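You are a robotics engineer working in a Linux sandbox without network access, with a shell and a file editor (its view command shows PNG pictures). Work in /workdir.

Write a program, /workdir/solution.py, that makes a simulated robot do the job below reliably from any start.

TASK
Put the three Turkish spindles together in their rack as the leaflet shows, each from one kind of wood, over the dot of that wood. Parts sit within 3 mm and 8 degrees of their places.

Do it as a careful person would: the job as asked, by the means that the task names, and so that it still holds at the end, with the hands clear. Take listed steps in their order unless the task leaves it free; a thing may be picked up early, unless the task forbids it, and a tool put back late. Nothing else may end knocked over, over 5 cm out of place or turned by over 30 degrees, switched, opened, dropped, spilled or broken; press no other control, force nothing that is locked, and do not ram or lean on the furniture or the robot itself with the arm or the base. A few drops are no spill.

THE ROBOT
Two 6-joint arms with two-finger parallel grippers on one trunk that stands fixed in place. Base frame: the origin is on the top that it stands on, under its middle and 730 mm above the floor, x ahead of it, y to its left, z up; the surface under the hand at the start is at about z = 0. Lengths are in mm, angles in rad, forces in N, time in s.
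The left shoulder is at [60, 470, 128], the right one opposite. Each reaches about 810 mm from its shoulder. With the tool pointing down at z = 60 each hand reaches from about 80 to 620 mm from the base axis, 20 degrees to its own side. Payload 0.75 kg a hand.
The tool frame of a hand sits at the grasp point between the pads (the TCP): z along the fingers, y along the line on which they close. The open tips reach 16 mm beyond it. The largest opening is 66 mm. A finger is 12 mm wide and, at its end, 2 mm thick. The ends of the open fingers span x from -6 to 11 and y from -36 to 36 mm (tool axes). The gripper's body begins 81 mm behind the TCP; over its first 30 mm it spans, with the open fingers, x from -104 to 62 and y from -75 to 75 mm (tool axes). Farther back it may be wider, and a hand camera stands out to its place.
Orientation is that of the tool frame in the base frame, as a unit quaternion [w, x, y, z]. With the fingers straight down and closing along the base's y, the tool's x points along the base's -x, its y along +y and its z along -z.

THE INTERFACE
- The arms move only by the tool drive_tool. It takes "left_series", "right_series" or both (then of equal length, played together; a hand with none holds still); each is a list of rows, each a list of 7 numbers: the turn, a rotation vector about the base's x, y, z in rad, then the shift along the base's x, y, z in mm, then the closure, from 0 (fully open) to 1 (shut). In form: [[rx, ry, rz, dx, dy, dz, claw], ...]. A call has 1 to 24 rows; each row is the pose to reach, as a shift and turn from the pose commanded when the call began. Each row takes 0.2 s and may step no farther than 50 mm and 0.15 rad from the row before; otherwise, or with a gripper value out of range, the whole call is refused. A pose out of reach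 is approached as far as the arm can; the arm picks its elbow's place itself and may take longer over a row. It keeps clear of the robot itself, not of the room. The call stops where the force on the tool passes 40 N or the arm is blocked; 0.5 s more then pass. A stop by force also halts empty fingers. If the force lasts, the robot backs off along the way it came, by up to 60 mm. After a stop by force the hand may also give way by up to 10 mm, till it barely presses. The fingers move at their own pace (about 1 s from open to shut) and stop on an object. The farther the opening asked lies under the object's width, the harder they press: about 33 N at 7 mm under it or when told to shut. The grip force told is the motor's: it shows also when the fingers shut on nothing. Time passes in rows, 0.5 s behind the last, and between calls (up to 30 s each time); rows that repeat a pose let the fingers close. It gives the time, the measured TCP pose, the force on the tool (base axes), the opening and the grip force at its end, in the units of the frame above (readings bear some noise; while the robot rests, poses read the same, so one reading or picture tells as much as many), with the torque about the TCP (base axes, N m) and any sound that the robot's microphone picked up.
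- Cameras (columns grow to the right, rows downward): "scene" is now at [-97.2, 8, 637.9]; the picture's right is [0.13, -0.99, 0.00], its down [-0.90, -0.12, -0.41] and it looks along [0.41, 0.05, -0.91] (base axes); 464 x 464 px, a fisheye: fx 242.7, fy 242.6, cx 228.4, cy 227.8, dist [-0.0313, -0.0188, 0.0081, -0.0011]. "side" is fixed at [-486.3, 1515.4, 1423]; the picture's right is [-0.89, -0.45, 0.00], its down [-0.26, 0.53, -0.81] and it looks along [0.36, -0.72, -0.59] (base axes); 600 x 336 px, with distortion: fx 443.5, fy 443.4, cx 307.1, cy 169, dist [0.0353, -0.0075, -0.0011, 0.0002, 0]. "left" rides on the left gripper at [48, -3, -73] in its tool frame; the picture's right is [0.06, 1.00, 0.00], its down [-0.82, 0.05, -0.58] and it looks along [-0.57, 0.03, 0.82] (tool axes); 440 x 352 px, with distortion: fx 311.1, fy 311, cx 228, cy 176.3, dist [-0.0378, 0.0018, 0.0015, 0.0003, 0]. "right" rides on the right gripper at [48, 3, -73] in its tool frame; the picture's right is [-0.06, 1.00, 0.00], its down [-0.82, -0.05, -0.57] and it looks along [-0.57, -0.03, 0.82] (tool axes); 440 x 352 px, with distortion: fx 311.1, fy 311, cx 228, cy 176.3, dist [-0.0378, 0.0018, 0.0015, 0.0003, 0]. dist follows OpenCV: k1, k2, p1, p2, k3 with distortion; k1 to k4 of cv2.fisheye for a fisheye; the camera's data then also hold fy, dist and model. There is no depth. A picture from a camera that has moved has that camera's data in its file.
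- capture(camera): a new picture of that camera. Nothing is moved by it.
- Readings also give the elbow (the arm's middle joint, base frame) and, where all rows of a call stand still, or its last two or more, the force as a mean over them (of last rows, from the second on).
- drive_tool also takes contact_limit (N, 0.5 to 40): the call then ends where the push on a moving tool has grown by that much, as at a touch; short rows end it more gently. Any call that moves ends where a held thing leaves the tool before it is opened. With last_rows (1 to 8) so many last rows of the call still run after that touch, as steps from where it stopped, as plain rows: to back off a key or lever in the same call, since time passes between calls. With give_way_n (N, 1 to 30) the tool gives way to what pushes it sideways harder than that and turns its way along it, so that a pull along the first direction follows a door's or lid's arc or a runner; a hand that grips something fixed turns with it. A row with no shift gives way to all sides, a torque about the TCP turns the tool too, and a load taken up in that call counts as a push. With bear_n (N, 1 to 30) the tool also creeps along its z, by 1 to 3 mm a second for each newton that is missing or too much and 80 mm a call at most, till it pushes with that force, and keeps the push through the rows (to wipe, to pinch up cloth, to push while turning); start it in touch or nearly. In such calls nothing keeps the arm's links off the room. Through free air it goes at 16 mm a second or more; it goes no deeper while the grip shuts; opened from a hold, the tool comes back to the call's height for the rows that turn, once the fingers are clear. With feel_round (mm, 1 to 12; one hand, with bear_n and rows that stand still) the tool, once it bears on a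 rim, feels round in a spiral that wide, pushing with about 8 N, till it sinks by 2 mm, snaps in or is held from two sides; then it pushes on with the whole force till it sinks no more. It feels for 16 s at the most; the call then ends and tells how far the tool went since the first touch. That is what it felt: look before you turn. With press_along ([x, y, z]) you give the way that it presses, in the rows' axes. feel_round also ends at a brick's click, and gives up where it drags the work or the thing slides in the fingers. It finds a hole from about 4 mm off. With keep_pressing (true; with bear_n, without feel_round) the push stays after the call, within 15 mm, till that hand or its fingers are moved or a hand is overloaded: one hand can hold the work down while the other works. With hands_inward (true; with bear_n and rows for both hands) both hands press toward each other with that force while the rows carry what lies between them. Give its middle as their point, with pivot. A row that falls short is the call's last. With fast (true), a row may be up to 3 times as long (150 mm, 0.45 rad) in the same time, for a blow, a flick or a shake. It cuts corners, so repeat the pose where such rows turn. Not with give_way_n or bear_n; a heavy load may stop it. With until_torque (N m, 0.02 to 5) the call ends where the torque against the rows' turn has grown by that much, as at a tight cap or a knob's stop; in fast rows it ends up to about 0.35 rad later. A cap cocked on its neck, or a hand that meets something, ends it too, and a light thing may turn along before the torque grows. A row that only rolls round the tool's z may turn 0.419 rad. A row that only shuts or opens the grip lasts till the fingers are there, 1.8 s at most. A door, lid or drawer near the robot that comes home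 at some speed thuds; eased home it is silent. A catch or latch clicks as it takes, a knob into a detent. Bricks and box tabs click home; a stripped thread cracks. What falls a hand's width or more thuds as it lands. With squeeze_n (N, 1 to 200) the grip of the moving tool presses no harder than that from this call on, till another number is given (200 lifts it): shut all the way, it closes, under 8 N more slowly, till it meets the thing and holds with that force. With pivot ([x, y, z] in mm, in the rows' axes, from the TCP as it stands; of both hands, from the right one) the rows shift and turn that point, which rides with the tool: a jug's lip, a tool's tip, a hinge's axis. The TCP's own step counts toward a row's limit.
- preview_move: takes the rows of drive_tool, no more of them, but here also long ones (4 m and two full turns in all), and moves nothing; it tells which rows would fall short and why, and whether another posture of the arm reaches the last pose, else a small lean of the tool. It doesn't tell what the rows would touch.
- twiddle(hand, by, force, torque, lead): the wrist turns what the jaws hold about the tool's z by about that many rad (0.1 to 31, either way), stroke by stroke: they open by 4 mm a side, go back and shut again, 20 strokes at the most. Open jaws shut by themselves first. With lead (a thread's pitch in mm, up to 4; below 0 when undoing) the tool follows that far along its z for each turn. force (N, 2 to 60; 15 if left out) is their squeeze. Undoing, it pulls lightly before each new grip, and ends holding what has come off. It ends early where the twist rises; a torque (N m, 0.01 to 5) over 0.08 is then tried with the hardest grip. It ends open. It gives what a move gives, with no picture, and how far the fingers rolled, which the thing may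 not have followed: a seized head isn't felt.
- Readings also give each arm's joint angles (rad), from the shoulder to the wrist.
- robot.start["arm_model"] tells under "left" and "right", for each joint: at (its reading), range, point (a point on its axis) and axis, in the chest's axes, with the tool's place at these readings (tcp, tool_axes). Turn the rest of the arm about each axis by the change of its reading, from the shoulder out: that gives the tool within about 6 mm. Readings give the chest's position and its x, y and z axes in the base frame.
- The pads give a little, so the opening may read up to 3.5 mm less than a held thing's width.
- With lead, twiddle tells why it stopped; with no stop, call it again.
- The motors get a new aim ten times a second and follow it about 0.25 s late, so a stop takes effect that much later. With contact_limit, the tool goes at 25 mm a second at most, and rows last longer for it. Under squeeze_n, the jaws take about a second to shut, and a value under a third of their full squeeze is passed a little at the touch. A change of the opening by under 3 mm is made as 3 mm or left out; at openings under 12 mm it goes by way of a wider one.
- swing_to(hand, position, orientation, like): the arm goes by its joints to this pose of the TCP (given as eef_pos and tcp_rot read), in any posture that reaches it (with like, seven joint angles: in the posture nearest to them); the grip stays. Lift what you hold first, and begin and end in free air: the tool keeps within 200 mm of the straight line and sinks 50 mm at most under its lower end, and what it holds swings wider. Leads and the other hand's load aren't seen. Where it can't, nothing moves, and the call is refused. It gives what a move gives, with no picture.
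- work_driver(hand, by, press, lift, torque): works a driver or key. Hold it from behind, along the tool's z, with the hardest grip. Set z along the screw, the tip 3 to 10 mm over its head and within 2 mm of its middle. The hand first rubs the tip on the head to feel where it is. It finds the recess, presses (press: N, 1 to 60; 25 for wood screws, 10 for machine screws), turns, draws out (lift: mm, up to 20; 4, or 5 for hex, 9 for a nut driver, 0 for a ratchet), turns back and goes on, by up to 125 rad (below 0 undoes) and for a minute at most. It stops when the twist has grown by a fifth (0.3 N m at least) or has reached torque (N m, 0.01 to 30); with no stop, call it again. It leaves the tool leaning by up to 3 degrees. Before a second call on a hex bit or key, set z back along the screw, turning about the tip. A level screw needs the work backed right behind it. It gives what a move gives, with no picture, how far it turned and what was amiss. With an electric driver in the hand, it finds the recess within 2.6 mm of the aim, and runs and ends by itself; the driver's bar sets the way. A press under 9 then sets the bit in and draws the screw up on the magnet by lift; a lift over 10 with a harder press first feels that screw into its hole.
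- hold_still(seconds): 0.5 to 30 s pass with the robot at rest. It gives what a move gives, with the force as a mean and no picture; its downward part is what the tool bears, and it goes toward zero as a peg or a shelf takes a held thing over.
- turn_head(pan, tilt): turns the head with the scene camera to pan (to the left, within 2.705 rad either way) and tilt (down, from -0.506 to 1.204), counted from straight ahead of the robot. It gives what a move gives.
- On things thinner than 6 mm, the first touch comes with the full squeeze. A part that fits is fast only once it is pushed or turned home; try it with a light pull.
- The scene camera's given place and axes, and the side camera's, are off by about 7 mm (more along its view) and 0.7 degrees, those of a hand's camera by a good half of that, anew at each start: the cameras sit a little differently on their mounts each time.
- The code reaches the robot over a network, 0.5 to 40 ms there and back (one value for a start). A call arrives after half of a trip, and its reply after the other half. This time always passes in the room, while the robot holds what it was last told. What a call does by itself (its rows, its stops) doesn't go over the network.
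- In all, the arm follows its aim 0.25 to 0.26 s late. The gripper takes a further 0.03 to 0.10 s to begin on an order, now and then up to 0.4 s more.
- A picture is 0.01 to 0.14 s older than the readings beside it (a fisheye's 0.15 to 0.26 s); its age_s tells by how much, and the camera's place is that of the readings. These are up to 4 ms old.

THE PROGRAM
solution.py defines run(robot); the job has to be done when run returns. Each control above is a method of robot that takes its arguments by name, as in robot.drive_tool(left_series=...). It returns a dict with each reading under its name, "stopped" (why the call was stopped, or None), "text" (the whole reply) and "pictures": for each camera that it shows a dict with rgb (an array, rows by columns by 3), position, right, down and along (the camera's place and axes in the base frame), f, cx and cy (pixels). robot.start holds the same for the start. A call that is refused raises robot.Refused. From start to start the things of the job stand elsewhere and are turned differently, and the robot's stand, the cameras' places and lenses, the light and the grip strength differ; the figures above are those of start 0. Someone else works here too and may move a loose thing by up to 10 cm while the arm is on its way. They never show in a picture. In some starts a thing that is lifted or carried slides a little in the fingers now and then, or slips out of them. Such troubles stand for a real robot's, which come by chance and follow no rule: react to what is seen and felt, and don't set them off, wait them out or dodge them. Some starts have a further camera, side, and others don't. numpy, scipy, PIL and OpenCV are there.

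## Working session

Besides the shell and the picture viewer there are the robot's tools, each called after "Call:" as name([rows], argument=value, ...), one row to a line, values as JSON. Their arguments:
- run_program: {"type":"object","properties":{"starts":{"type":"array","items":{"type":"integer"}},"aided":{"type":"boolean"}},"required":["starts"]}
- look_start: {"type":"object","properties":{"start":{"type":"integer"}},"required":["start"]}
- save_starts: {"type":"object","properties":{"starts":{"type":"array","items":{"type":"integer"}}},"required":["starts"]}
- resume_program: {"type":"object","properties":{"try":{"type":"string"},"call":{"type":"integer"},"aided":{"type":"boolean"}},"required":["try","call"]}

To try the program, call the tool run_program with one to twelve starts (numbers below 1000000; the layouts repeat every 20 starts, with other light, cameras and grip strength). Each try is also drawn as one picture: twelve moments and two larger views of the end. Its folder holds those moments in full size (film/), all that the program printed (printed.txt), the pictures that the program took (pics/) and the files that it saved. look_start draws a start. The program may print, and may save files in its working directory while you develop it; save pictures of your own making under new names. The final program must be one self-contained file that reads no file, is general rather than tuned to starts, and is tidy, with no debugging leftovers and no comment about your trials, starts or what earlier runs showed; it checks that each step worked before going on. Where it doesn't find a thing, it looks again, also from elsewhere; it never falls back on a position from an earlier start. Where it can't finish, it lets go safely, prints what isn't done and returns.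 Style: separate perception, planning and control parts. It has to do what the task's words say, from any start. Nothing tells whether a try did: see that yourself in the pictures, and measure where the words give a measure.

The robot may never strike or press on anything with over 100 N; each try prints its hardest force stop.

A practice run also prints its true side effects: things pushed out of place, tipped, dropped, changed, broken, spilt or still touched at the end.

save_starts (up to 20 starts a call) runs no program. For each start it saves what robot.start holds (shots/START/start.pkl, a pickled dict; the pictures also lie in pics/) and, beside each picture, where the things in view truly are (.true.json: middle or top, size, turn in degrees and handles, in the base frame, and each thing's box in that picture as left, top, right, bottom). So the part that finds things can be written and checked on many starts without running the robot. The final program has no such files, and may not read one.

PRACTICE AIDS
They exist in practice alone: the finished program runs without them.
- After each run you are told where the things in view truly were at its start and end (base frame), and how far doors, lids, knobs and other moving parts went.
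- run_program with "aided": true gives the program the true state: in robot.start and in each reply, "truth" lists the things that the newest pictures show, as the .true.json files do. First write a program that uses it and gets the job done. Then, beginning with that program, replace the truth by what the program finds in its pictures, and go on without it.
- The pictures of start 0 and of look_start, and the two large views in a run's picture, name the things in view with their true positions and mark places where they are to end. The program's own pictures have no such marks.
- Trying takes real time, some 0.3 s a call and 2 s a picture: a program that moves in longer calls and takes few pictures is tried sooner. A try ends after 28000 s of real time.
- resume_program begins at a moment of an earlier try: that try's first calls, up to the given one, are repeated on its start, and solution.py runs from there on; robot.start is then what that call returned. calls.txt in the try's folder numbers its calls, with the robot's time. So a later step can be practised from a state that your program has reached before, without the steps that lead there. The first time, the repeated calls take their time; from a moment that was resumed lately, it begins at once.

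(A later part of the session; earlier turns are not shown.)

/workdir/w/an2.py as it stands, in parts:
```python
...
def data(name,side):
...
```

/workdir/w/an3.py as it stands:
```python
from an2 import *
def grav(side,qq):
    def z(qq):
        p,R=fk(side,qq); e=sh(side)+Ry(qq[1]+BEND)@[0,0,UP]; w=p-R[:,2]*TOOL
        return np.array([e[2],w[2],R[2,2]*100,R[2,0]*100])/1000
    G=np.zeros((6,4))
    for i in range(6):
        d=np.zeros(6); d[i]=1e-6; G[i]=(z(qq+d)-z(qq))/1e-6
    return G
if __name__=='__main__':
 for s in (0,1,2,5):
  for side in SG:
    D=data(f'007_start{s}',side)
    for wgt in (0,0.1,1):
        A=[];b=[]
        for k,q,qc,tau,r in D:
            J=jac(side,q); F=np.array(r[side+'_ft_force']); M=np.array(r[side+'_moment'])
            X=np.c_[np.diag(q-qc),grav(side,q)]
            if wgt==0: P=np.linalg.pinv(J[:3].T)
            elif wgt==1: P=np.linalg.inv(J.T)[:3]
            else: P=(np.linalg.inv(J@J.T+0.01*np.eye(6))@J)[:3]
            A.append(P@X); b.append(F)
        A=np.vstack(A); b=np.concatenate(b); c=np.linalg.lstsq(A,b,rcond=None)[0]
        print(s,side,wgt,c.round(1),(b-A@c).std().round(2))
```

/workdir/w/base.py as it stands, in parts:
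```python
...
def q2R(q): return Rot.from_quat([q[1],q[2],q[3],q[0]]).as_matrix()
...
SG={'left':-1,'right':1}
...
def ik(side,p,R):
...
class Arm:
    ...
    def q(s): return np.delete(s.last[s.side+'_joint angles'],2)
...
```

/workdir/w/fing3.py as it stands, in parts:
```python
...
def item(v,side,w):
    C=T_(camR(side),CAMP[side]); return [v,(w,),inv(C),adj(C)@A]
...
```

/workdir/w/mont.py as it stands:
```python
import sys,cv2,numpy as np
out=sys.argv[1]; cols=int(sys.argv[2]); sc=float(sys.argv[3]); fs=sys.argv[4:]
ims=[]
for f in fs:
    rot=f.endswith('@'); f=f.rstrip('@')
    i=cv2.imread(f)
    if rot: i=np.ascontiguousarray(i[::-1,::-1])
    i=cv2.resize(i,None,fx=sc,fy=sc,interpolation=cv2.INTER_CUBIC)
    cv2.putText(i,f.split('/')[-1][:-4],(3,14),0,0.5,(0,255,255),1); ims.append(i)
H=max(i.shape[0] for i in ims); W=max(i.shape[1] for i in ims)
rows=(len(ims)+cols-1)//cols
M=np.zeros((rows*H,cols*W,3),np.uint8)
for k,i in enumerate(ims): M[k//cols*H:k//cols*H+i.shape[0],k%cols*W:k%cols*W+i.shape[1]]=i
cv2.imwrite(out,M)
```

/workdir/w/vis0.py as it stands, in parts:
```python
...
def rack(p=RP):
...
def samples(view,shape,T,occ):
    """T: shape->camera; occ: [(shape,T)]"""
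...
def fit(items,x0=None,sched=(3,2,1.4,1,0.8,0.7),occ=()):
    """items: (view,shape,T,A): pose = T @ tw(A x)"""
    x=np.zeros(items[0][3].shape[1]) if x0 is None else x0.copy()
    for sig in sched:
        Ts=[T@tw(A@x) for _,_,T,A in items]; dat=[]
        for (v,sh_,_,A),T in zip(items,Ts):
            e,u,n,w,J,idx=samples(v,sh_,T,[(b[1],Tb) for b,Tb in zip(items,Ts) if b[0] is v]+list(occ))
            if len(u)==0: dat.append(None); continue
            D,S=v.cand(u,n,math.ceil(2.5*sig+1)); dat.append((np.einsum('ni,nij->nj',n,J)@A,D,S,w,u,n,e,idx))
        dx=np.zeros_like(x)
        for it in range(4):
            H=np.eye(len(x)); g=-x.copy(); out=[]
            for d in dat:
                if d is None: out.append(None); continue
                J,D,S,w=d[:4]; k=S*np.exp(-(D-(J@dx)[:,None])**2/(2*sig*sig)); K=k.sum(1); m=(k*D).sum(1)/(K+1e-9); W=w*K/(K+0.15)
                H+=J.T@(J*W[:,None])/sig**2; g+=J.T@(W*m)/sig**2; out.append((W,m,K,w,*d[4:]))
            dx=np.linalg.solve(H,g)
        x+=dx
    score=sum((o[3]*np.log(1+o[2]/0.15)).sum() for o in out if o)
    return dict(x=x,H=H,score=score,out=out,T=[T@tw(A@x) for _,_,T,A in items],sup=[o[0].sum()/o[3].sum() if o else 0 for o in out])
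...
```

View /workdir/w/m0.png

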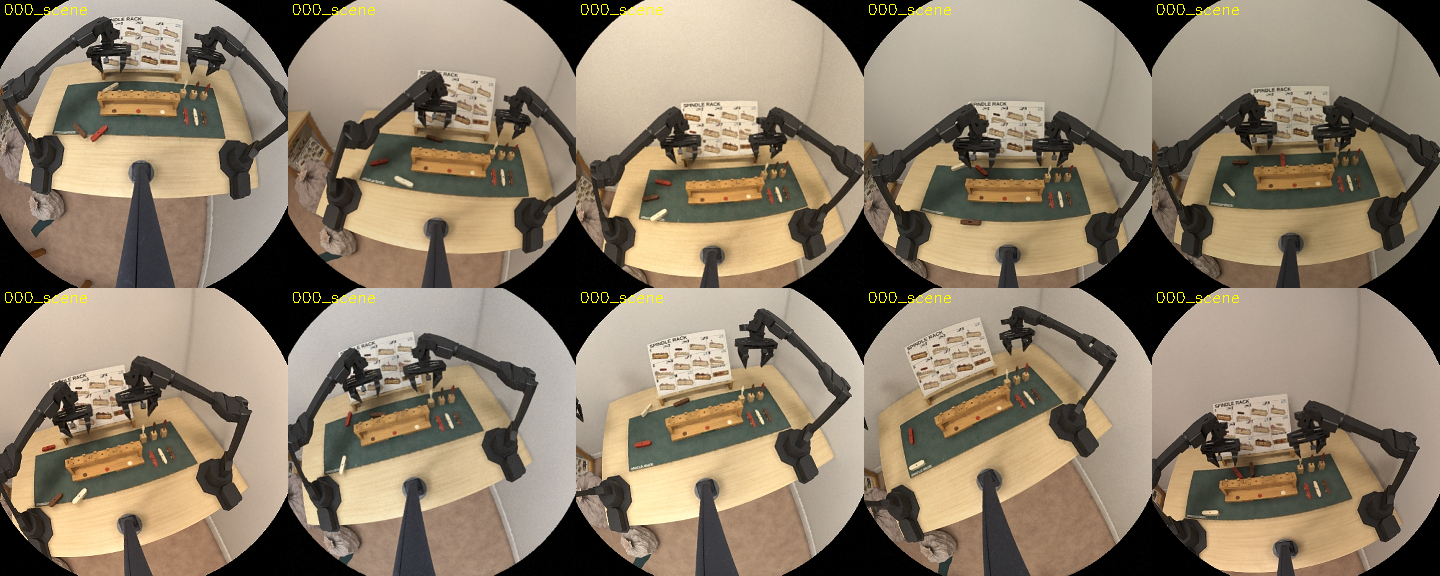

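```bash
cd /workdir; python - <<'E'
import pickle,numpy as np,json
for s in range(20):
    S=pickle.load(open(f'shots/{s}/start.pkl','rb'))
    tr={t['name']:t for t in (lambda j: j if isinstance(j,list) else j.get('things',j))(json.load(open(f'shots/{s}/pics/000_scene.true.json')))}
    print(s,np.round(S['left_eef_pos']).astype(int),np.round(S['right_eef_pos']).astype(int),'yc',tr['spindle rack']['centre'][1],[(*map(int,tr[w+' thick arm']['centre'][:2]),int(tr[w+' thick arm']['yaw'])) if w+' thick arm' in tr else None for w in('walnut','padauk','maple')],list(S['pictures'])[-1], S['left_tcp_rot'] if s in(9,13) else '')
E
ls runs/007_start1/pics | head -50 | tr '\n' ' '; python w/mont.py w/m0.png 4 0.8 $(ls runs/007_start1/pics/*right.png | sed -n '4p;5p;8p;14p') $(ls runs/007_start1/pics/*left.png | sed -n '14p;15p') shots/1/pics/000_right.png shots/2/pics/000_right.png
```

```text
0 [343  89 248] [ 320 -152  250] yc 20.0 [(320, 277, 84), (431, 74, -131), (195, 140, 18)] side 
1 [333 122 249] [ 352 -226  250] yc 20.0 [(184, 293, 48), (171, 192, 137), (438, 173, 130)] side 
2 [351  53 248] [ 343 -240  251] yc -30.0 [(485, 65, 78), (284, 328, -65), (200, 173, -107)] side 
3 [345  82 249] [ 343 -240  251] yc -80.0 [(292, 307, -73), (396, 251, 78), (197, 245, -50)] side 
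4 [272 100 284] [ 317 -159  250] yc 20.0 [(152, 172, 93), (466, 157, -131), (489, 299, 121)] side 
5 [338 106 249] [ 306 -177  251] yc -30.0 [(438, 268, 90), (445, 25, 2), (259, 297, 48)] side 
6 [332 122 249] [ 326 -138  250] yc 20.0 [(173, 132, 98), (433, 210, 35), (286, 364, 156)] side 
7 [345  82 249] [ 316 -159  293] yc 20.0 [(187, 312, 123), (530, 358, 91), (183, 179, -53)] side 
8 [346  76 249] [ 322 -150  250] yc 20.0 [(430, 91, -109), (465, 272, 166), (192, 318, -21)] side 
9 [301 470 326] [ 312 -279  341] yc -80.0 [(496, 16, -80), (293, 260, 86), (515, 231, 142)] side [-0.004, 0.001, 1.0, 0.0]
10 [335 115 249] [ 307 -177  251] yc 20.0 [(232, 301, 108), (181, 101, 163), (447, 176, -176)] side 
11 [341  98 249] [ 314 -164  250] yc 20.0 [(471, 154, -176), (259, 381, 71), (486, 369, -33)] side 
12 [282  70 282] [ 300 -189  250] yc 20.0 [(212, 9, -64), (182, 342, 67), (327, 296, 147)] side 
13 [396 470 245] [ 391 -350  250] yc -80.0 [(396, -18, -92), (378, 282, 175), (209, 289, -90)] side [-0.005, 0.0, 1.0, 0.001]
14 [308 175 250] [345 -82 248] yc 70.0 [(323, 414, 33), (244, 305, 146), (472, 410, -4)] side 
15 [345  83 249] [ 341 -242  251] yc 20.0 [(225, 254, 31), (460, 317, 50), (430, 161, 139)] side 
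16 [326 139 250] [ 327 -136  250] yc 20.0 [(364, 389, -92), (186, 278, -134), (455, 259, -6)] side 
17 [302 186 251] [ 328 -132  250] yc 70.0 [(200, 261, 139), (284, 387, 89), (476, 315, 81)] side 
18 [316 162 249] [ 315 -161  250] yc 70.0 [(463, 105, -175), (446, 191, 34), (203, 335, 94)] side 
19 [339 104 249] [ 320 -153  250] yc 20.0 [(492, 356, 152), (435, 261, 151), (220, 189, 95)] side 
000_left.json 000_left.png 000_right.json 000_right.png 000_scene.json 000_scene.png 000_side.json 000_side.png 004_left.json 004_left.png 007_left.json 007_left.png 009_left.json 009_left.png 011_left.json 011_left.png 014_left.json 014_left.png 016_left.json 016_left.png 018_left.json 018_left.png 020_left.json 020_left.png 022_left.json 022_left.png 025_left.json 025_left.png 027_left.json 027_left.png 029_left.json 029_left.png 032_left.json 032_left.png 034_left.json 034_left.png 037_left.json 037_left.png 040_left.json 040_left.png 043_left.json 043_left.png 045_left.json 045_left.png 048_left.json 048_left.png 052_left.json 052_left.png 054_left.json 054_left.png 
```

View /workdir/w/m0.png

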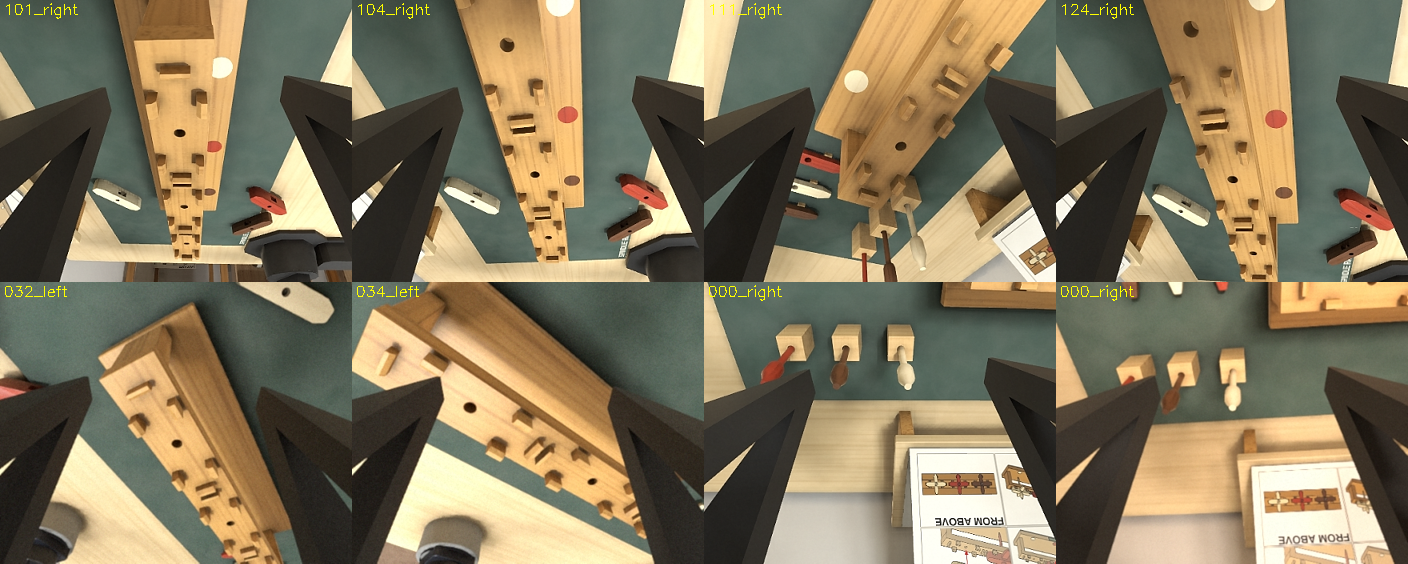

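```bash
mkdir -p /workdir/w/src; cd /workdir/w/src
cat > a_geometry.py <<'E'
"""Assembles three Turkish spindles in their rack.

Lengths are in mm and angles in rad. A pose is a 4 x 4 matrix; a twist is a
rotation vector followed by a shift. The file has these parts: geometry, models,
perception, planning, control and the job itself.
"""
import itertools
import math
from dataclasses import dataclass

import cv2
import numpy as np
from scipy.spatial.transform import Rotation


class Trouble(Exception):
    """A step did not go as planned; the job looks again and retries."""


# =============================================================================
# Geometry
# =============================================================================

def frame(rotation=None, position=None):
    pose = np.eye(4)
    if rotation is not None:
        pose[:3, :3] = rotation
    if position is not None:
        pose[:3, 3] = position
    return pose


def shift(x=0.0, y=0.0, z=0.0):
    return frame(position=(x, y, z))


def rot_x(angle):
    c, s = math.cos(angle), math.sin(angle)
    return frame([[1, 0, 0], [0, c, -s], [0, s, c]])


def rot_y(angle):
    c, s = math.cos(angle), math.sin(angle)
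    return frame([[c, 0, s], [0, 1, 0], [-s, 0, c]])


def rot_z(angle):
    c, s = math.cos(angle), math.sin(angle)
    return frame([[c, -s, 0], [s, c, 0], [0, 0, 1]])


def inverse(pose):
    return frame(pose[:3, :3].T, -pose[:3, :3].T @ pose[:3, 3])


def apply(pose, points):
    return np.asarray(points, float) @ pose[:3, :3].T + pose[:3, 3]


def twist(vector):
    return frame(cv2.Rodrigues(np.array(vector[:3], float))[0], vector[3:])


def untwist(pose):
    return np.r_[Rotation.from_matrix(pose[:3, :3]).as_rotvec(), pose[:3, 3]]


def adjoint(pose):
    """Carries twists from the pose's own frame into its parent's."""
    x, y, z = pose[:3, 3]
    out = np.zeros((6, 6))
    out[:3, :3] = out[3:, 3:] = pose[:3, :3]
    out[3:, :3] = np.array([[0, -z, y], [z, 0, -x], [-y, x, 0]]) @ pose[:3, :3]
    return out


def unit(vectors):
    return vectors / np.linalg.norm(vectors, axis=-1, keepdims=True)


def gap(a, b):
    """The distance and the angle between two poses."""
    difference = untwist(inverse(a) @ b)
    return np.linalg.norm(difference[3:]), np.linalg.norm(difference[:3])


def blend(a, b, share):
    return a @ twist(untwist(inverse(a) @ b) * share)


def heading(pose):
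    return math.atan2(pose[1, 0], pose[0, 0])


def level(pose):
    """The pose with its tilt taken out."""
    return shift(*pose[:3, 3]) @ rot_z(heading(pose))


# =============================================================================
# Models: the arm
# =============================================================================

MIRROR = {'left': -1, 'right': 1}
UPPER_ARM, ELBOW_BEND, FOREARM, HAND = 305.94, 0.1974, 300.0, 199.7
JOINT_LOW = np.array([-3.054, -1.815, 0.035, -3.054, -1.832, -3.054])
JOINT_HIGH = np.array([3.054, 1.221, 3.106, 3.054, 2.199, 3.054])
FULL_OPENING = 66.0
TOOL_DOWN = rot_y(math.pi)
FINGERTIP = np.array([3.5, 0.0, 16.0])


def shoulder(side):
    return np.array([60.0, -470.0 * MIRROR[side], 128.0])


def link_poses(side, q):
    """The frames behind each of the six joints; the last one is the tool's."""
    sign = MIRROR[side]
    waist = shift(*shoulder(side)) @ rot_z(sign * q[0])
    upper = waist @ rot_y(q[1] + ELBOW_BEND)
    elbow = upper @ shift(z=UPPER_ARM) @ rot_y(q[2] - ELBOW_BEND)
    wrist = elbow @ shift(z=FOREARM) @ rot_z(sign * q[3])
    hand = wrist @ rot_y(q[4])
    return waist, upper, elbow, wrist, hand, hand @ rot_z(sign * q[5]) @ shift(z=HAND)


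def tool_pose(side, q):
    return link_poses(side, q)[-1]


def tool_jacobian(side, q):
    """The tool's twist, in its own frame, for a turn of each joint."""
    links = link_poses(side, q)
    back, sign = inverse(links[-1]), MIRROR[side]
    axes = ((2, sign), (1, 1), (1, 1), (2, sign), (1, 1), (2, sign))
    return np.array([adjoint(back @ link)[:, axis] * way
                     for link, (axis, way) in zip(links, axes)]).T


def joint_solutions(side, pose):
    """The elbow-up postures for a tool pose: none, or one for each wrist flip."""
    sign = MIRROR[side]
    wrist = pose[:3, 3] - pose[:3, 2] * HAND - shoulder(side)
    span = np.linalg.norm(wrist)
    if not 60 < span < UPPER_ARM + FOREARM - 0.5:
        return []
    waist = math.atan2(wrist[1], wrist[0])
    bend = math.acos((span ** 2 - UPPER_ARM ** 2 - FOREARM ** 2) / (2 * UPPER_ARM * FOREARM))
    lean = (math.atan2(math.hypot(wrist[0], wrist[1]), wrist[2])
            - math.acos((UPPER_ARM ** 2 + span ** 2 - FOREARM ** 2) / (2 * UPPER_ARM * span)))
    m = (rot_z(waist) @ rot_y(lean + bend)).T @ pose
    return [np.array([sign * waist, lean - ELBOW_BEND, bend + ELBOW_BEND,
                      sign * math.atan2(flip * m[1, 2], flip * m[0, 2]),
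                      flip * math.acos(min(1.0, max(-1.0, m[2, 2]))),
                      sign * math.atan2(flip * m[2, 1], -flip * m[2, 0])]) for flip in (1, -1)]


def camera_mount(side):
    """The drawing's place of a hand camera in its tool frame."""
    sign = MIRROR[side]
    along = unit(np.array([-0.574, -0.034 * sign, 0.818]))
    right = np.array([-0.059 * sign, 0.998, 0.0])
    right = unit(right - along * (right @ along))
    return frame(np.c_[right, np.cross(along, right), along], (47.5, 2.5 * sign, -72.5))

E
cat > b_shapes.py <<'E'

# =============================================================================
# Models: the things
# =============================================================================

class Shape:
    """Convex solids, with samples of the edges that a picture shows of them.

    An edge sample holds a point, the edge's direction, the normals of the two
    faces beside it and the length of edge that it stands for.
    """

    def __init__(self):
        self.solids = []
        self.corners = []
        self.samples = np.zeros((0, 13))
        self.profile = np.zeros((0, 4))
        self.core = np.zeros((0, 3))
        self.radius = 0.0

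    def line(self, start, end, normal_a, normal_b, step):
        start, end = np.array(start, float), np.array(end, float)
        length = np.linalg.norm(end - start)
        count = max(1, round(length / step))
        points = start + (np.arange(count)[:, None] + 0.5) / count * (end - start)
        rest = np.r_[(end - start) / length, normal_a, normal_b, length / count]
        self.samples = np.vstack([self.samples, np.c_[points, np.tile(rest, (count, 1))]])

    def outline(self, corners, normal, step):
        for i, corner in enumerate(corners):
            self.line(corner, corners[i - 1], normal, normal, step)

    def ring(self, centre, radius, facing, count=16):
        angles = np.arange(count) * 2 * np.pi / count
        out = np.c_[np.cos(angles), np.sin(angles), np.zeros(count)]
        rest = np.tile([0, 0, facing, 0, 0, facing, 4 * np.pi * radius / count], (count, 1))
        self.samples = np.vstack(
            [self.samples, np.c_[np.array(centre) + radius * out, np.cross([0, 0, 1], out), rest]])

    def loft(self, sections, step=None):
        """Adds the convex solid through these polygons and, with a step, its creases."""
        sections = np.array(sections, float)
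        following = np.roll(sections, -1, 1)
        centre = sections.mean((0, 1))

        def outward(normals, points):
            return unit(normals) * np.sign(((points - centre) * normals).sum(-1, keepdims=True))

        sides = outward(np.cross(following[1:] - sections[:-1], sections[1:] - following[:-1]),
                        sections[:-1])
        caps = outward(np.cross(sections, following).sum(1)[[0, -1]], sections[[0, -1], 0])
        normals = np.vstack([sides.reshape(-1, 3), caps])
        points = np.vstack([sections[:-1].reshape(-1, 3), sections[[0, -1], 0]])
        self.solids.append((normals, (normals * points).sum(1)))
        self.corners.append(sections.reshape(-1, 3))
        self.radius = max(self.radius, np.linalg.norm(sections, axis=2).max())
        if step is None:
            return
        rows, count = sections.shape[:2]
        bands = [np.tile(caps[0], (count, 1)), *sides, np.tile(caps[1], (count, 1))]
        for i, j in itertools.product(range(rows), range(count)):
            if bands[i][j] @ bands[i + 1][j] < 0.9:
                self.line(sections[i, j], following[i, j], bands[i][j], bands[i + 1][j], step)
            if i < rows - 1 and sides[i, j] @ sides[i, j - 1] < 0.95:
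                self.line(sections[i, j], sections[i + 1, j], sides[i, j], sides[i, j - 1], step)

    def box(self, x, y, z, step=None):
        self.loft([[(x[0], y[0], h), (x[1], y[0], h), (x[1], y[1], h), (x[0], y[1], h)]
                   for h in z], step)

    def lathe(self, points):
        """Adds a convex solid turned about z, from its (z, radius) points."""
        angles = np.arange(12) * np.pi / 6
        self.loft([np.c_[r * np.cos(angles), r * np.sin(angles), np.full(12, z)]
                   for z, r in points])
        for (z0, r0), (z1, r1) in zip(points, points[1:]):
            count = round((z1 - z0) / 2)
            shares = (np.arange(count) + 0.5) / count
            rest = np.tile([(r1 - r0) / (z1 - z0), (z1 - z0) / count], (count, 1))
            self.profile = np.vstack(
                [self.profile, np.c_[z0 + shares * (z1 - z0), r0 + shares * (r1 - r0), rest]])

    def edges(self, eye):
        """The edge samples that face an eye, with the outline of turned solids."""
        rays = unit(eye - self.samples[:, :3])
        facing = np.maximum((rays * self.samples[:, 6:9]).sum(1),
                            (rays * self.samples[:, 9:12]).sum(1))
        found = [self.samples[facing > 0.04]]
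        if len(self.profile):
            z, radius, slope, length = self.profile.T
            cosine = (radius + slope * (eye[2] - z)) / max(math.hypot(eye[0], eye[1]), 1e-6)
            for sign in (1, -1):
                angle = math.atan2(eye[1], eye[0]) + sign * np.arccos(cosine.clip(-1, 1))
                out = np.c_[np.cos(angle), np.sin(angle), np.zeros(len(z))]
                along = unit(np.c_[out[:, :2] * slope[:, None], np.ones(len(z))])
                rows = np.c_[out[:, :2] * radius[:, None], z, along, out, out, length]
                found.append(rows[abs(cosine) < 0.95])
        return np.vstack(found)

    def hides(self, eye, points):
        """Which points the solids hide from an eye."""
        hidden = np.zeros(len(points), bool)
        for normals, offsets in self.solids:
            rate = (points - eye) @ normals.T
            crossing = (offsets - 0.25 - normals @ eye) / np.where(abs(rate) < 1e-9, 1e-9, rate)
            entering = rate <= -1e-9
            hidden |= (np.where(entering, crossing, 0).max(1).clip(0, None)
                       < np.where(entering, 1, crossing).min(1).clip(None, 1))
        return hidden

    def distance(self, points):
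        """A lower bound of each point's distance from the solids."""
        return np.min([(points @ normals.T - offsets).max(1)
                       for normals, offsets in self.solids], axis=0)


BOARD_TOP = 9.0
PLATE_TOP = 106.0
CRADLES = (112.0, 0.0, -112.0)
DOT_X, DOT_Z = -34.0, 24.3
THICK_HALF = (48.0, 11.0, 10.0)
THIN_HALF = (48.0, 8.0, 4.0)
SHAFT_TIP, SHAFT_SHOULDER, KNOB_MIDDLE, KNOB_RADIUS = -63.0, 27.0, 40.0, 7.5


def rack_shape():
    """The rack about the middle of its foot, long in y, with the dots toward -x."""
    shape = Shape()
    shape.box((-50, 50), (-180, 180), (8, DOT_Z), 6)
    shape.box((-20, 20), (-180, 180), (90, PLATE_TOP), 4)
    for k in (1, -1):
        shape.box((-20, 20), (k * 162.3, k * 178), (DOT_Z, 90), 5)
    side_guide = ((11.4, 0), (17.4, 0), (17.4, 11), (11.4, 8.8))
    end_guide = ((48.55, 0), (53.5, 0), (53.5, 8), (48.55, 5.7))
    for y in CRADLES:
        shape.ring((0, y, PLATE_TOP), 4, 1)
        shape.ring((DOT_X, y, DOT_Z), 11, 1, 24)
        for k in (1, -1):
            for j in (1, -1):
                shape.loft([[(k * a, y + j * b, PLATE_TOP + h) for a, h in side_guide]
                            for b in (24, 36)], 3)
            shape.loft([[(b, y + k * a, PLATE_TOP + h) for a, h in end_guide] for b in (-8, 8)], 3)
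    return shape


def bar_core():
    return np.array([(k * x, 0, 0) for k in (1, -1) for x in range(20, 40, 3)], float)


def thick_shape():
    """The thick arm: long in x, its slot along y and its hole along z."""
    length, width, height = THICK_HALF
    shape = Shape()
    plan = [(length, 5.8), (37.6, width), (-37.6, width), (-length, 5.8)]
    plan += [(-x, -y) for x, y in plan]
    shape.loft([[(x, y, z) for x, y in plan] for z in (-height, height)], 2)
    for k in (1, -1):
        shape.ring((0, 0, k * height), 3.65, k)
        shape.outline([(a * 8.45, k * width, b * 4.35)
                       for a, b in ((1, 1), (1, -1), (-1, -1), (-1, 1))], (0, k, 0), 2)
    shape.core = bar_core()
    return shape


def thin_shape():
    """The thin arm: long in x, its hole along z."""
    length, width, height = THIN_HALF
    shape = Shape()
    stations = ((-length, 4, 2.1), (-34, width, height), (34, width, height), (length, 4, 2.1))
    shape.loft([[(x, w, h), (x, -w, h), (x, -w, -h), (x, w, -h)] for x, w, h in stations], 2)
    for k in (1, -1):
        shape.ring((0, 0, k * height), 3.8, k)
    shape.core = bar_core()
    return shape


def shaft_shape():
    """The shaft: along z, with the knob on top."""
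    shape = Shape()
    shape.lathe([(SHAFT_TIP, 1), (-53, 3.25), (SHAFT_SHOULDER, 3.25)])
    shape.lathe([(SHAFT_SHOULDER, 5.2), (32, KNOB_RADIUS), (48.2, KNOB_RADIUS), (57.6, 3.65)])
    shape.lathe([(57.6, 3.65), (63, 2.8)])
    shape.core = np.array([(0, 0, z) for z in range(-10, 54, 4)], float)
    return shape


def block_shape():
    """The block that a shaft stands in, about the middle of its foot."""
    shape = Shape()
    shape.box((-14, 14), (-14, 14), (0, 45), 3)
    return shape


def board_shape():
    shape = Shape()
    shape.box((-165, 165), (-440, 440), (0, BOARD_TOP))
    shape.outline([(a * 165, b * 440, BOARD_TOP)
                   for a, b in ((1, 1), (1, -1), (-1, -1), (-1, 1))], (0, 0, 1), 10)
    return shape


def stand_shape():
    """The leaflet on its stand, about the point on the table under its lower edge."""
    shape = Shape()
    sheet = [(0, 210, 80), (0, -210, 80), (192, -210, 345), (192, 210, 345)]
    shape.outline(sheet, unit(np.array([-265.0, 0, 192])), 10)
    shape.loft([[(x, y, z) for x, z in ((0, 60), (0, 85), (192, 350), (230, 350), (230, 60))]
                for y in (-225, 225)])
    return shape


def finger_shape(opening):
    """The edges of both fingers that their hand's camera sees."""
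    shape = Shape()
    for k in (1, -1):
        front, outer, back, heel, base = (
            (x, k * (y + opening / 2), z) for x, y, z in
            ((8.4, 0, 16), (8.4, 2.1, 16), (-1.45, -0.05, 16),
             (-24.15, 6.25, -45), (20.3, 28.7, -45)))
        for start, end in ((front, back), (back, heel), (outer, base)):
            shape.line(start, end, (0.5, 0, -0.8), (1, 0, 0), 1.5)
    return shape


def finger_silhouettes(opening):
    """For each finger, a polygon that covers it in its hand's pictures."""
    corners = np.array([(-31.6, 8.3, -65), (-1.45, 0, 16), (8.4, 0, 16), (8.4, 2.1, 16),
                        (17.3, 22, -29.5), (17.3, 90, -29.5), (-31.6, 140, -65)])
    polygon = np.vstack([np.linspace(a, b, 10) for a, b in zip(corners, np.roll(corners, -1, 0))])
    return [(polygon + (0, opening / 2, 0)) * (1, k, 1) for k in (1, -1)]


SHAPES = {'rack': rack_shape(), 'board': board_shape(), 'stand': stand_shape(),
          'block': block_shape(), 'thick arm': thick_shape(), 'thin arm': thin_shape(),
          'shaft': shaft_shape()}

E
cat > c_vision.py <<'E'

# =============================================================================
# Perception: fitting a shape to the edges in one picture
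# =============================================================================

EDGE_DIRECTIONS = 12


class Picture:
    """One picture with its lens, its edge maps and a mask of what not to trust."""

    def __init__(self, data):
        self.rgb = data['rgb']
        self.height, self.width = self.rgb.shape[:2]
        self.focal = np.array([data['f'], data.get('fy', data['f'])])
        self.centre = np.array([data['cx'], data['cy']])
        self.distortion = np.array(data['dist'], float)
        self.fisheye = data.get('model') == 'fisheye'
        opponent = np.float32([[0.35, 0.9, 0.3], [0.45, -0.9, 0.3], [0.2, 0, -0.6]])
        self.colours = cv2.GaussianBlur(self.rgb.astype(np.float32) @ opponent, (0, 0), 0.7)
        self.brightness = cv2.GaussianBlur(self.colours[..., 0], (0, 0), 3) + 25
        self.mask = np.zeros((self.height, self.width), np.uint8)
        self._distances = None

    def project(self, points):
        """The pixels of points given in the camera's frame."""
        xy = points[..., :2] / np.maximum(points[..., 2:], 1e-3)
        r2, k = (xy * xy).sum(-1, keepdims=True), self.distortion
        if self.fisheye:
            radius = np.sqrt(r2) + 1e-9
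            angle = np.arctan(radius)
            a2 = angle * angle
            xy = xy * angle * (1 + a2 * (k[0] + a2 * (k[1] + a2 * (k[2] + a2 * k[3])))) / radius
        else:
            r2, tangential = np.minimum(r2, 2), k[[3, 2]]
            xy = (xy * (1 + r2 * (k[0] + r2 * (k[1] + r2 * k[4])))
                  + 2 * xy * (xy @ tangential)[..., None] + r2 * tangential)
        return xy * self.focal + self.centre

    def shows(self, points):
        """Which points of the camera's frame fall on the unmasked picture."""
        pixels = self.project(points)
        inside = ((points[:, 2] > 15) & (pixels > 3).all(1)
                  & (pixels < (self.width - 4, self.height - 4)).all(1))
        column, row = np.where(inside[:, None], pixels, 0).round().astype(int).T
        return inside & (self.mask[row, column] == 0)

    def mask_out(self, polygons):
        self.mask[:] = 0
        for polygon in polygons:
            cv2.fillPoly(self.mask, [np.int32(self.project(polygon).round())], 1)
        self.mask = cv2.dilate(self.mask, cv2.getStructuringElement(cv2.MORPH_ELLIPSE, (7, 7)))
        self._distances = None

    def colour_at(self, points):
        column, row = self.project(points).round().astype(int).T
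        return self.rgb[row, column].astype(float)

    def edges_near(self, pixels, normals, reach):
        """The offsets and strengths of the edges along each pixel's normal."""
        def probe(image, offsets, aside=0.0, mode=cv2.INTER_LINEAR):
            tangents = np.c_[-normals[:, 1], normals[:, 0]]
            places = (pixels + aside * tangents)[:, None] + offsets[..., None] * normals[:, None]
            return cv2.remap(image, places.astype(np.float32), None, mode,
                             borderMode=cv2.BORDER_REPLICATE)

        steps = np.arange(-reach - 1.5, reach + 1.6, 0.5)
        profile = sum(probe(self.colours, steps, aside) for aside in (-1.3, 0, 1.3)) / 3
        slope = np.linalg.norm(profile[:, 4:] - profile[:, :-4], axis=2) / 2
        slope = slope / probe(self.brightness, np.zeros(1))
        before, here, after = slope[:, :-2], slope[:, 1:-1], slope[:, 2:]
        peak = (here > before) & (here >= after) & (here > 0.012)
        curvature = np.minimum(before - 2 * here + after, -1e-6)
        offsets = steps[3:-3] + 0.25 * (before - after) / curvature * peak
        peak &= probe(self.mask, offsets, mode=cv2.INTER_NEAREST) == 0
        return offsets, np.where(peak, here ** 2 / (here ** 2 + 0.035 ** 2), 0)

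    def edge_distances(self):
        """For each edge direction, every pixel's distance from such an edge."""
        if self._distances is None:
            smooth = cv2.GaussianBlur(self.colours, (0, 0), 0.8)
            gx, gy = (cv2.Sobel(smooth, cv2.CV_32F, i, 1 - i) / 8 for i in (1, 0))
            xx, yy, xy = (gx * gx).sum(2), (gy * gy).sum(2), (gx * gy).sum(2)
            angle = 0.5 * np.arctan2(2 * xy, xx - yy)
            strength = 1000 * np.sqrt(xx + yy) / self.brightness
            edges = cv2.Canny(np.int16(strength * np.cos(angle)),
                              np.int16(strength * np.sin(angle)), 18, 35, L2gradient=True)
            edges = (edges > 0) & (self.mask == 0)
            aligned = (edges & (abs(np.cos(angle - k * np.pi / EDGE_DIRECTIONS)) > 0.965)
                       for k in range(EDGE_DIRECTIONS))
            self._distances = np.stack(
                [cv2.distanceTransform(np.uint8(~a), cv2.DIST_L2, 3) for a in aligned])
        return self._distances


def in_sight(picture, points, occluders):
    """Which points the picture shows; occluders are (shape, pose in the camera) pairs."""
    seen = picture.shows(points)
    for shape, pose in occluders:
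        if not seen.any():
            break
        back = inverse(pose)
        seen[seen] = ~shape.hides(back[:3, 3], apply(back, points[seen]))
    return seen


class Outline:
    """The edge samples that a picture should show of a shape at a pose in the camera."""

    def __init__(self, picture, shape, pose, occluders):
        self.picture = picture
        edges = shape.edges(inverse(pose)[:3, 3])
        edges = edges[in_sight(picture, apply(pose, edges[:, :3]), [*occluders, (shape, pose)])]
        points = apply(pose, edges[:, :3])
        self.pixels = picture.project(points)
        flow = np.stack([(picture.project(points + 0.1 * pose[:3, k]) - self.pixels) * 10
                         for k in range(3)], 2)
        tangents = np.einsum('nij,nj->ni', flow, edges[:, 3:6])
        scale = np.linalg.norm(tangents, axis=1) + 1e-9
        self.normals = np.c_[-tangents[:, 1], tangents[:, 0]] / scale[:, None]
        self.weights = np.minimum(scale * edges[:, 12] / 5, 1)
        self.jacobian = np.concatenate([np.cross(edges[:, None, :3], flow), flow], 2)

    def agreement(self, twists, blur, count):
        """For each small twist of the shape, the share of its edges that meet picture edges."""
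        total = np.cumsum(self.weights)
        some = np.searchsorted(total, (np.arange(count) + 0.5) / count * total[-1])
        angles = np.arctan2(self.normals[some, 1], self.normals[some, 0])
        directions = np.round(angles / np.pi * EDGE_DIRECTIONS).astype(int) % EDGE_DIRECTIONS
        moves = (twists @ self.jacobian[some].reshape(-1, 6).T).reshape(len(twists), -1, 2)
        column, row = np.moveaxis((self.pixels[some] + moves + 0.5).astype(int), 2, 0)
        picture = self.picture
        c, r = column.clip(0, picture.width - 1), row.clip(0, picture.height - 1)
        match = np.exp(-0.5 * (picture.edge_distances()[directions, r, c] / blur) ** 2)
        match[(c != column) | (r != row) | (picture.mask[r, c] > 0)] = 0.2
        return match.mean(1)


@dataclass
class Fit:
    """A shape's best pose in a camera, reached from a guess by the twist spread @ step."""
    pose: np.ndarray
    spread: np.ndarray
    step: np.ndarray
    information: np.ndarray
    score: float
    support: float
    amount: float


def refine(picture, shape, guess, spread, occluders, step, blurs):
    """Pulls the outline onto the nearest edges, with a unit normal prior on step."""
    for blur in blurs:
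        outline = Outline(picture, shape, guess @ twist(spread @ step), occluders)
        if len(outline.pixels) < 4:
            return None
        offsets, strengths = picture.edges_near(outline.pixels, outline.normals,
                                                math.ceil(2.5 * blur + 1))
        slopes = np.einsum('ni,nij->nj', outline.normals, outline.jacobian) @ spread
        change = np.zeros(6)
        for _ in range(4):
            pull = strengths * np.exp(-0.5 * ((offsets - (slopes @ change)[:, None]) / blur) ** 2)
            total = pull.sum(1)
            weights = outline.weights * total / (total + 0.15)
            targets = (pull * offsets).sum(1) / (total + 1e-9)
            information = slopes.T @ (slopes * weights[:, None]) / blur ** 2
            change = np.linalg.solve(np.eye(6) + information,
                                     slopes.T @ (weights * targets) / blur ** 2 - step)
        step = step + change
    amount = outline.weights.sum()
    score = outline.weights @ (np.log1p(total / 0.15) - 0.6) - 0.5 * step @ step
    return Fit(guess @ twist(spread @ step), spread, step, information, score,
               weights.sum() / amount, amount)


def match(picture, shape, guess, spread, occluders, trials=3000):
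    """The best fit among the poses guess @ twist(spread @ step), or None if out of sight."""
    outline = Outline(picture, shape, guess, occluders)
    if len(outline.pixels) < 4:
        return None
    flow = (outline.jacobian @ spread).reshape(-1, 6)
    variances, axes = np.linalg.eigh(flow.T @ flow / len(outline.pixels))
    pixels_per_step = np.sqrt(np.maximum(variances, 1e-9))
    starts = [np.zeros(6)]
    if pixels_per_step.max() > 1.5:
        random = np.random.default_rng(0)
        steps = random.normal(size=(trials, 6)) * 1.1
        for blur, keep in ((5, 50), (3.5, 25), (2.5, 10), (2, 3)):
            scores = (outline.weights.sum() * outline.agreement(steps @ spread.T, blur, 120)
                      - 0.5 * (steps ** 2).sum(1))
            places, best = steps @ axes * pixels_per_step, []
            for _ in range(keep):
                best.append(scores.argmax())
                scores[np.linalg.norm(places - places[best[-1]], axis=1) < 1.2 * blur] = -np.inf
            best = steps[best]
            around = np.repeat(best, trials // 3 // keep, 0)
            scatter = random.normal(size=around.shape) * np.minimum(0.7 * blur / pixels_per_step, 0.5)
            steps = np.vstack([best, around + scatter @ axes.T])
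        starts += list(best)
    fits = [refine(picture, shape, guess, spread, occluders, start, (2.5, 1.7, 1.2))
            for start in starts]
    best = max(filter(None, fits), key=lambda fit: fit.score, default=None)
    return best and refine(picture, shape, guess, spread, occluders, best.step, (1.2, 0.9, 0.7, 0.7))


def sweep(picture, shape, guesses, cell, occluders, keep):
    """Slides the shape level about each guess, a pose in the world, and returns the best poses.

    The picture's camera stands at picture.pose.
    """
    along = np.linspace(-cell / 2, cell / 2, 17)
    slides = np.array([(x, y, 0) for x in along for y in along])
    to_camera, found = inverse(picture.pose), []
    for guess in guesses:
        outline = Outline(picture, shape, to_camera @ guess, occluders)
        amount = outline.weights.sum()
        if amount < 12:
            continue
        twists = np.c_[np.zeros_like(slides), slides @ guess[:3, :3]]
        scores = outline.agreement(twists, 2.5, 48) * amount / (amount + 12)
        found.append((scores.max(), shift(*slides[scores.argmax()]) @ guess))
    best = []
    for _, pose in sorted(found, key=lambda item: -item[0]):
        if len(best) < keep and all(gap(pose, other)[0] > 20 for other in best):
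            best.append(pose)
    return best

E
```

```text
(no output)
```

```bash
cd /workdir/w; cat > an9.py <<'E'
from an2 import *
from an3 import grav
rows=[]
for s in (0,1,2,5):
  for side in SG:
    D=data(f'007_start{s}',side); prev=None
    for k,q,qc,tau,r in D:
        q=min(ik(side,np.array(r[side+'_eef_pos']),q2R(r[side+'_tcp_rot'])),key=lambda a:abs(a-q).sum())
        if prev is not None and k!='hold': rows.append((k=='swing',q,q-qc,q-prev,grav(side,q)@np.array([10,12,5,0]),s,side))
        prev=q
for i in range(6):
  for sw in (True,False):
    for d in (1,-1):
        R=[r for r in rows if r[0]==sw and d*r[3][i]>(0.05 if sw else 0.002)]
        if len(R)<5: continue
        g=np.array([r[4][i] for r in R]); y=np.array([r[2][i] for r in R])*1000
        c=np.linalg.lstsq(np.c_[np.ones(len(g)),g-g.mean()],y,rcond=None)[0]
        print(i,'swing' if sw else 'step',d,len(R),'g %.2f+-%.2f'%(g.mean(),g.std()),c.round(1),'res %.1f'%(y-c[0]-c[1]*(g-g.mean())).std())
E
python an9.py
```

```text
0 swing 1 46 g 0.00+-0.00 [-3.2  0. ] res 1.5
0 swing -1 44 g 0.00+-0.00 [3.5 0. ] res 1.6
0 step 1 61 g 0.00+-0.00 [-2.9  0. ] res 2.2
0 step -1 52 g 0.00+-0.00 [2.5 0. ] res 1.9
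1 swing 1 50 g -7.13+-1.14 [ 2.6 -0.8] res 1.8
1 swing -1 48 g -5.27+-1.39 [35.7 -4.6] res 2.1
1 step 1 16 g -4.84+-0.48 [2.3 1.3] res 3.3
1 step -1 12 g -5.01+-0.50 [29.9  0.1] res 7.2
2 swing 1 54 g -3.61+-0.04 [-3.1 -7.8] res 2.8
2 swing -1 67 g -3.60+-0.04 [16.5 -6.6] res 3.1
2 step 1 78 g -3.58+-0.01 [ -0.2 -10. ] res 3.2
2 step -1 58 g -3.59+-0.01 [ 13.8 -19.7] res 3.7
3 swing 1 34 g 0.00+-0.03 [ -3.  -21.5] res 2.4
3 swing -1 40 g -0.06+-0.04 [ 4.3 -2.6] res 2.3
3 step 1 20 g -0.08+-0.00 [  1.8 101.6] res 2.1
3 step -1 30 g -0.08+-0.00 [  2.4 320.3] res 2.1
4 swing 1 58 g -0.01+-0.02 [ -6.1 -31.7] res 2.7
4 swing -1 54 g -0.06+-0.04 [  6.4 -20.9] res 3.1
4 step 1 40 g -0.10+-0.01 [ -2.  -17.3] res 3.1
4 step -1 66 g -0.11+-0.01 [ 3.8 95.5] res 3.5
5 swing 1 74 g 0.00+-0.00 [-5.2  0. ] res 2.8
5 swing -1 54 g 0.00+-0.00 [5.5 0. ] res 3.1
5 step 1 75 g 0.00+-0.00 [-2.9  0. ] res 3.3
5 step -1 57 g 0.00+-0.00 [2.1 0. ] res 3.5
```

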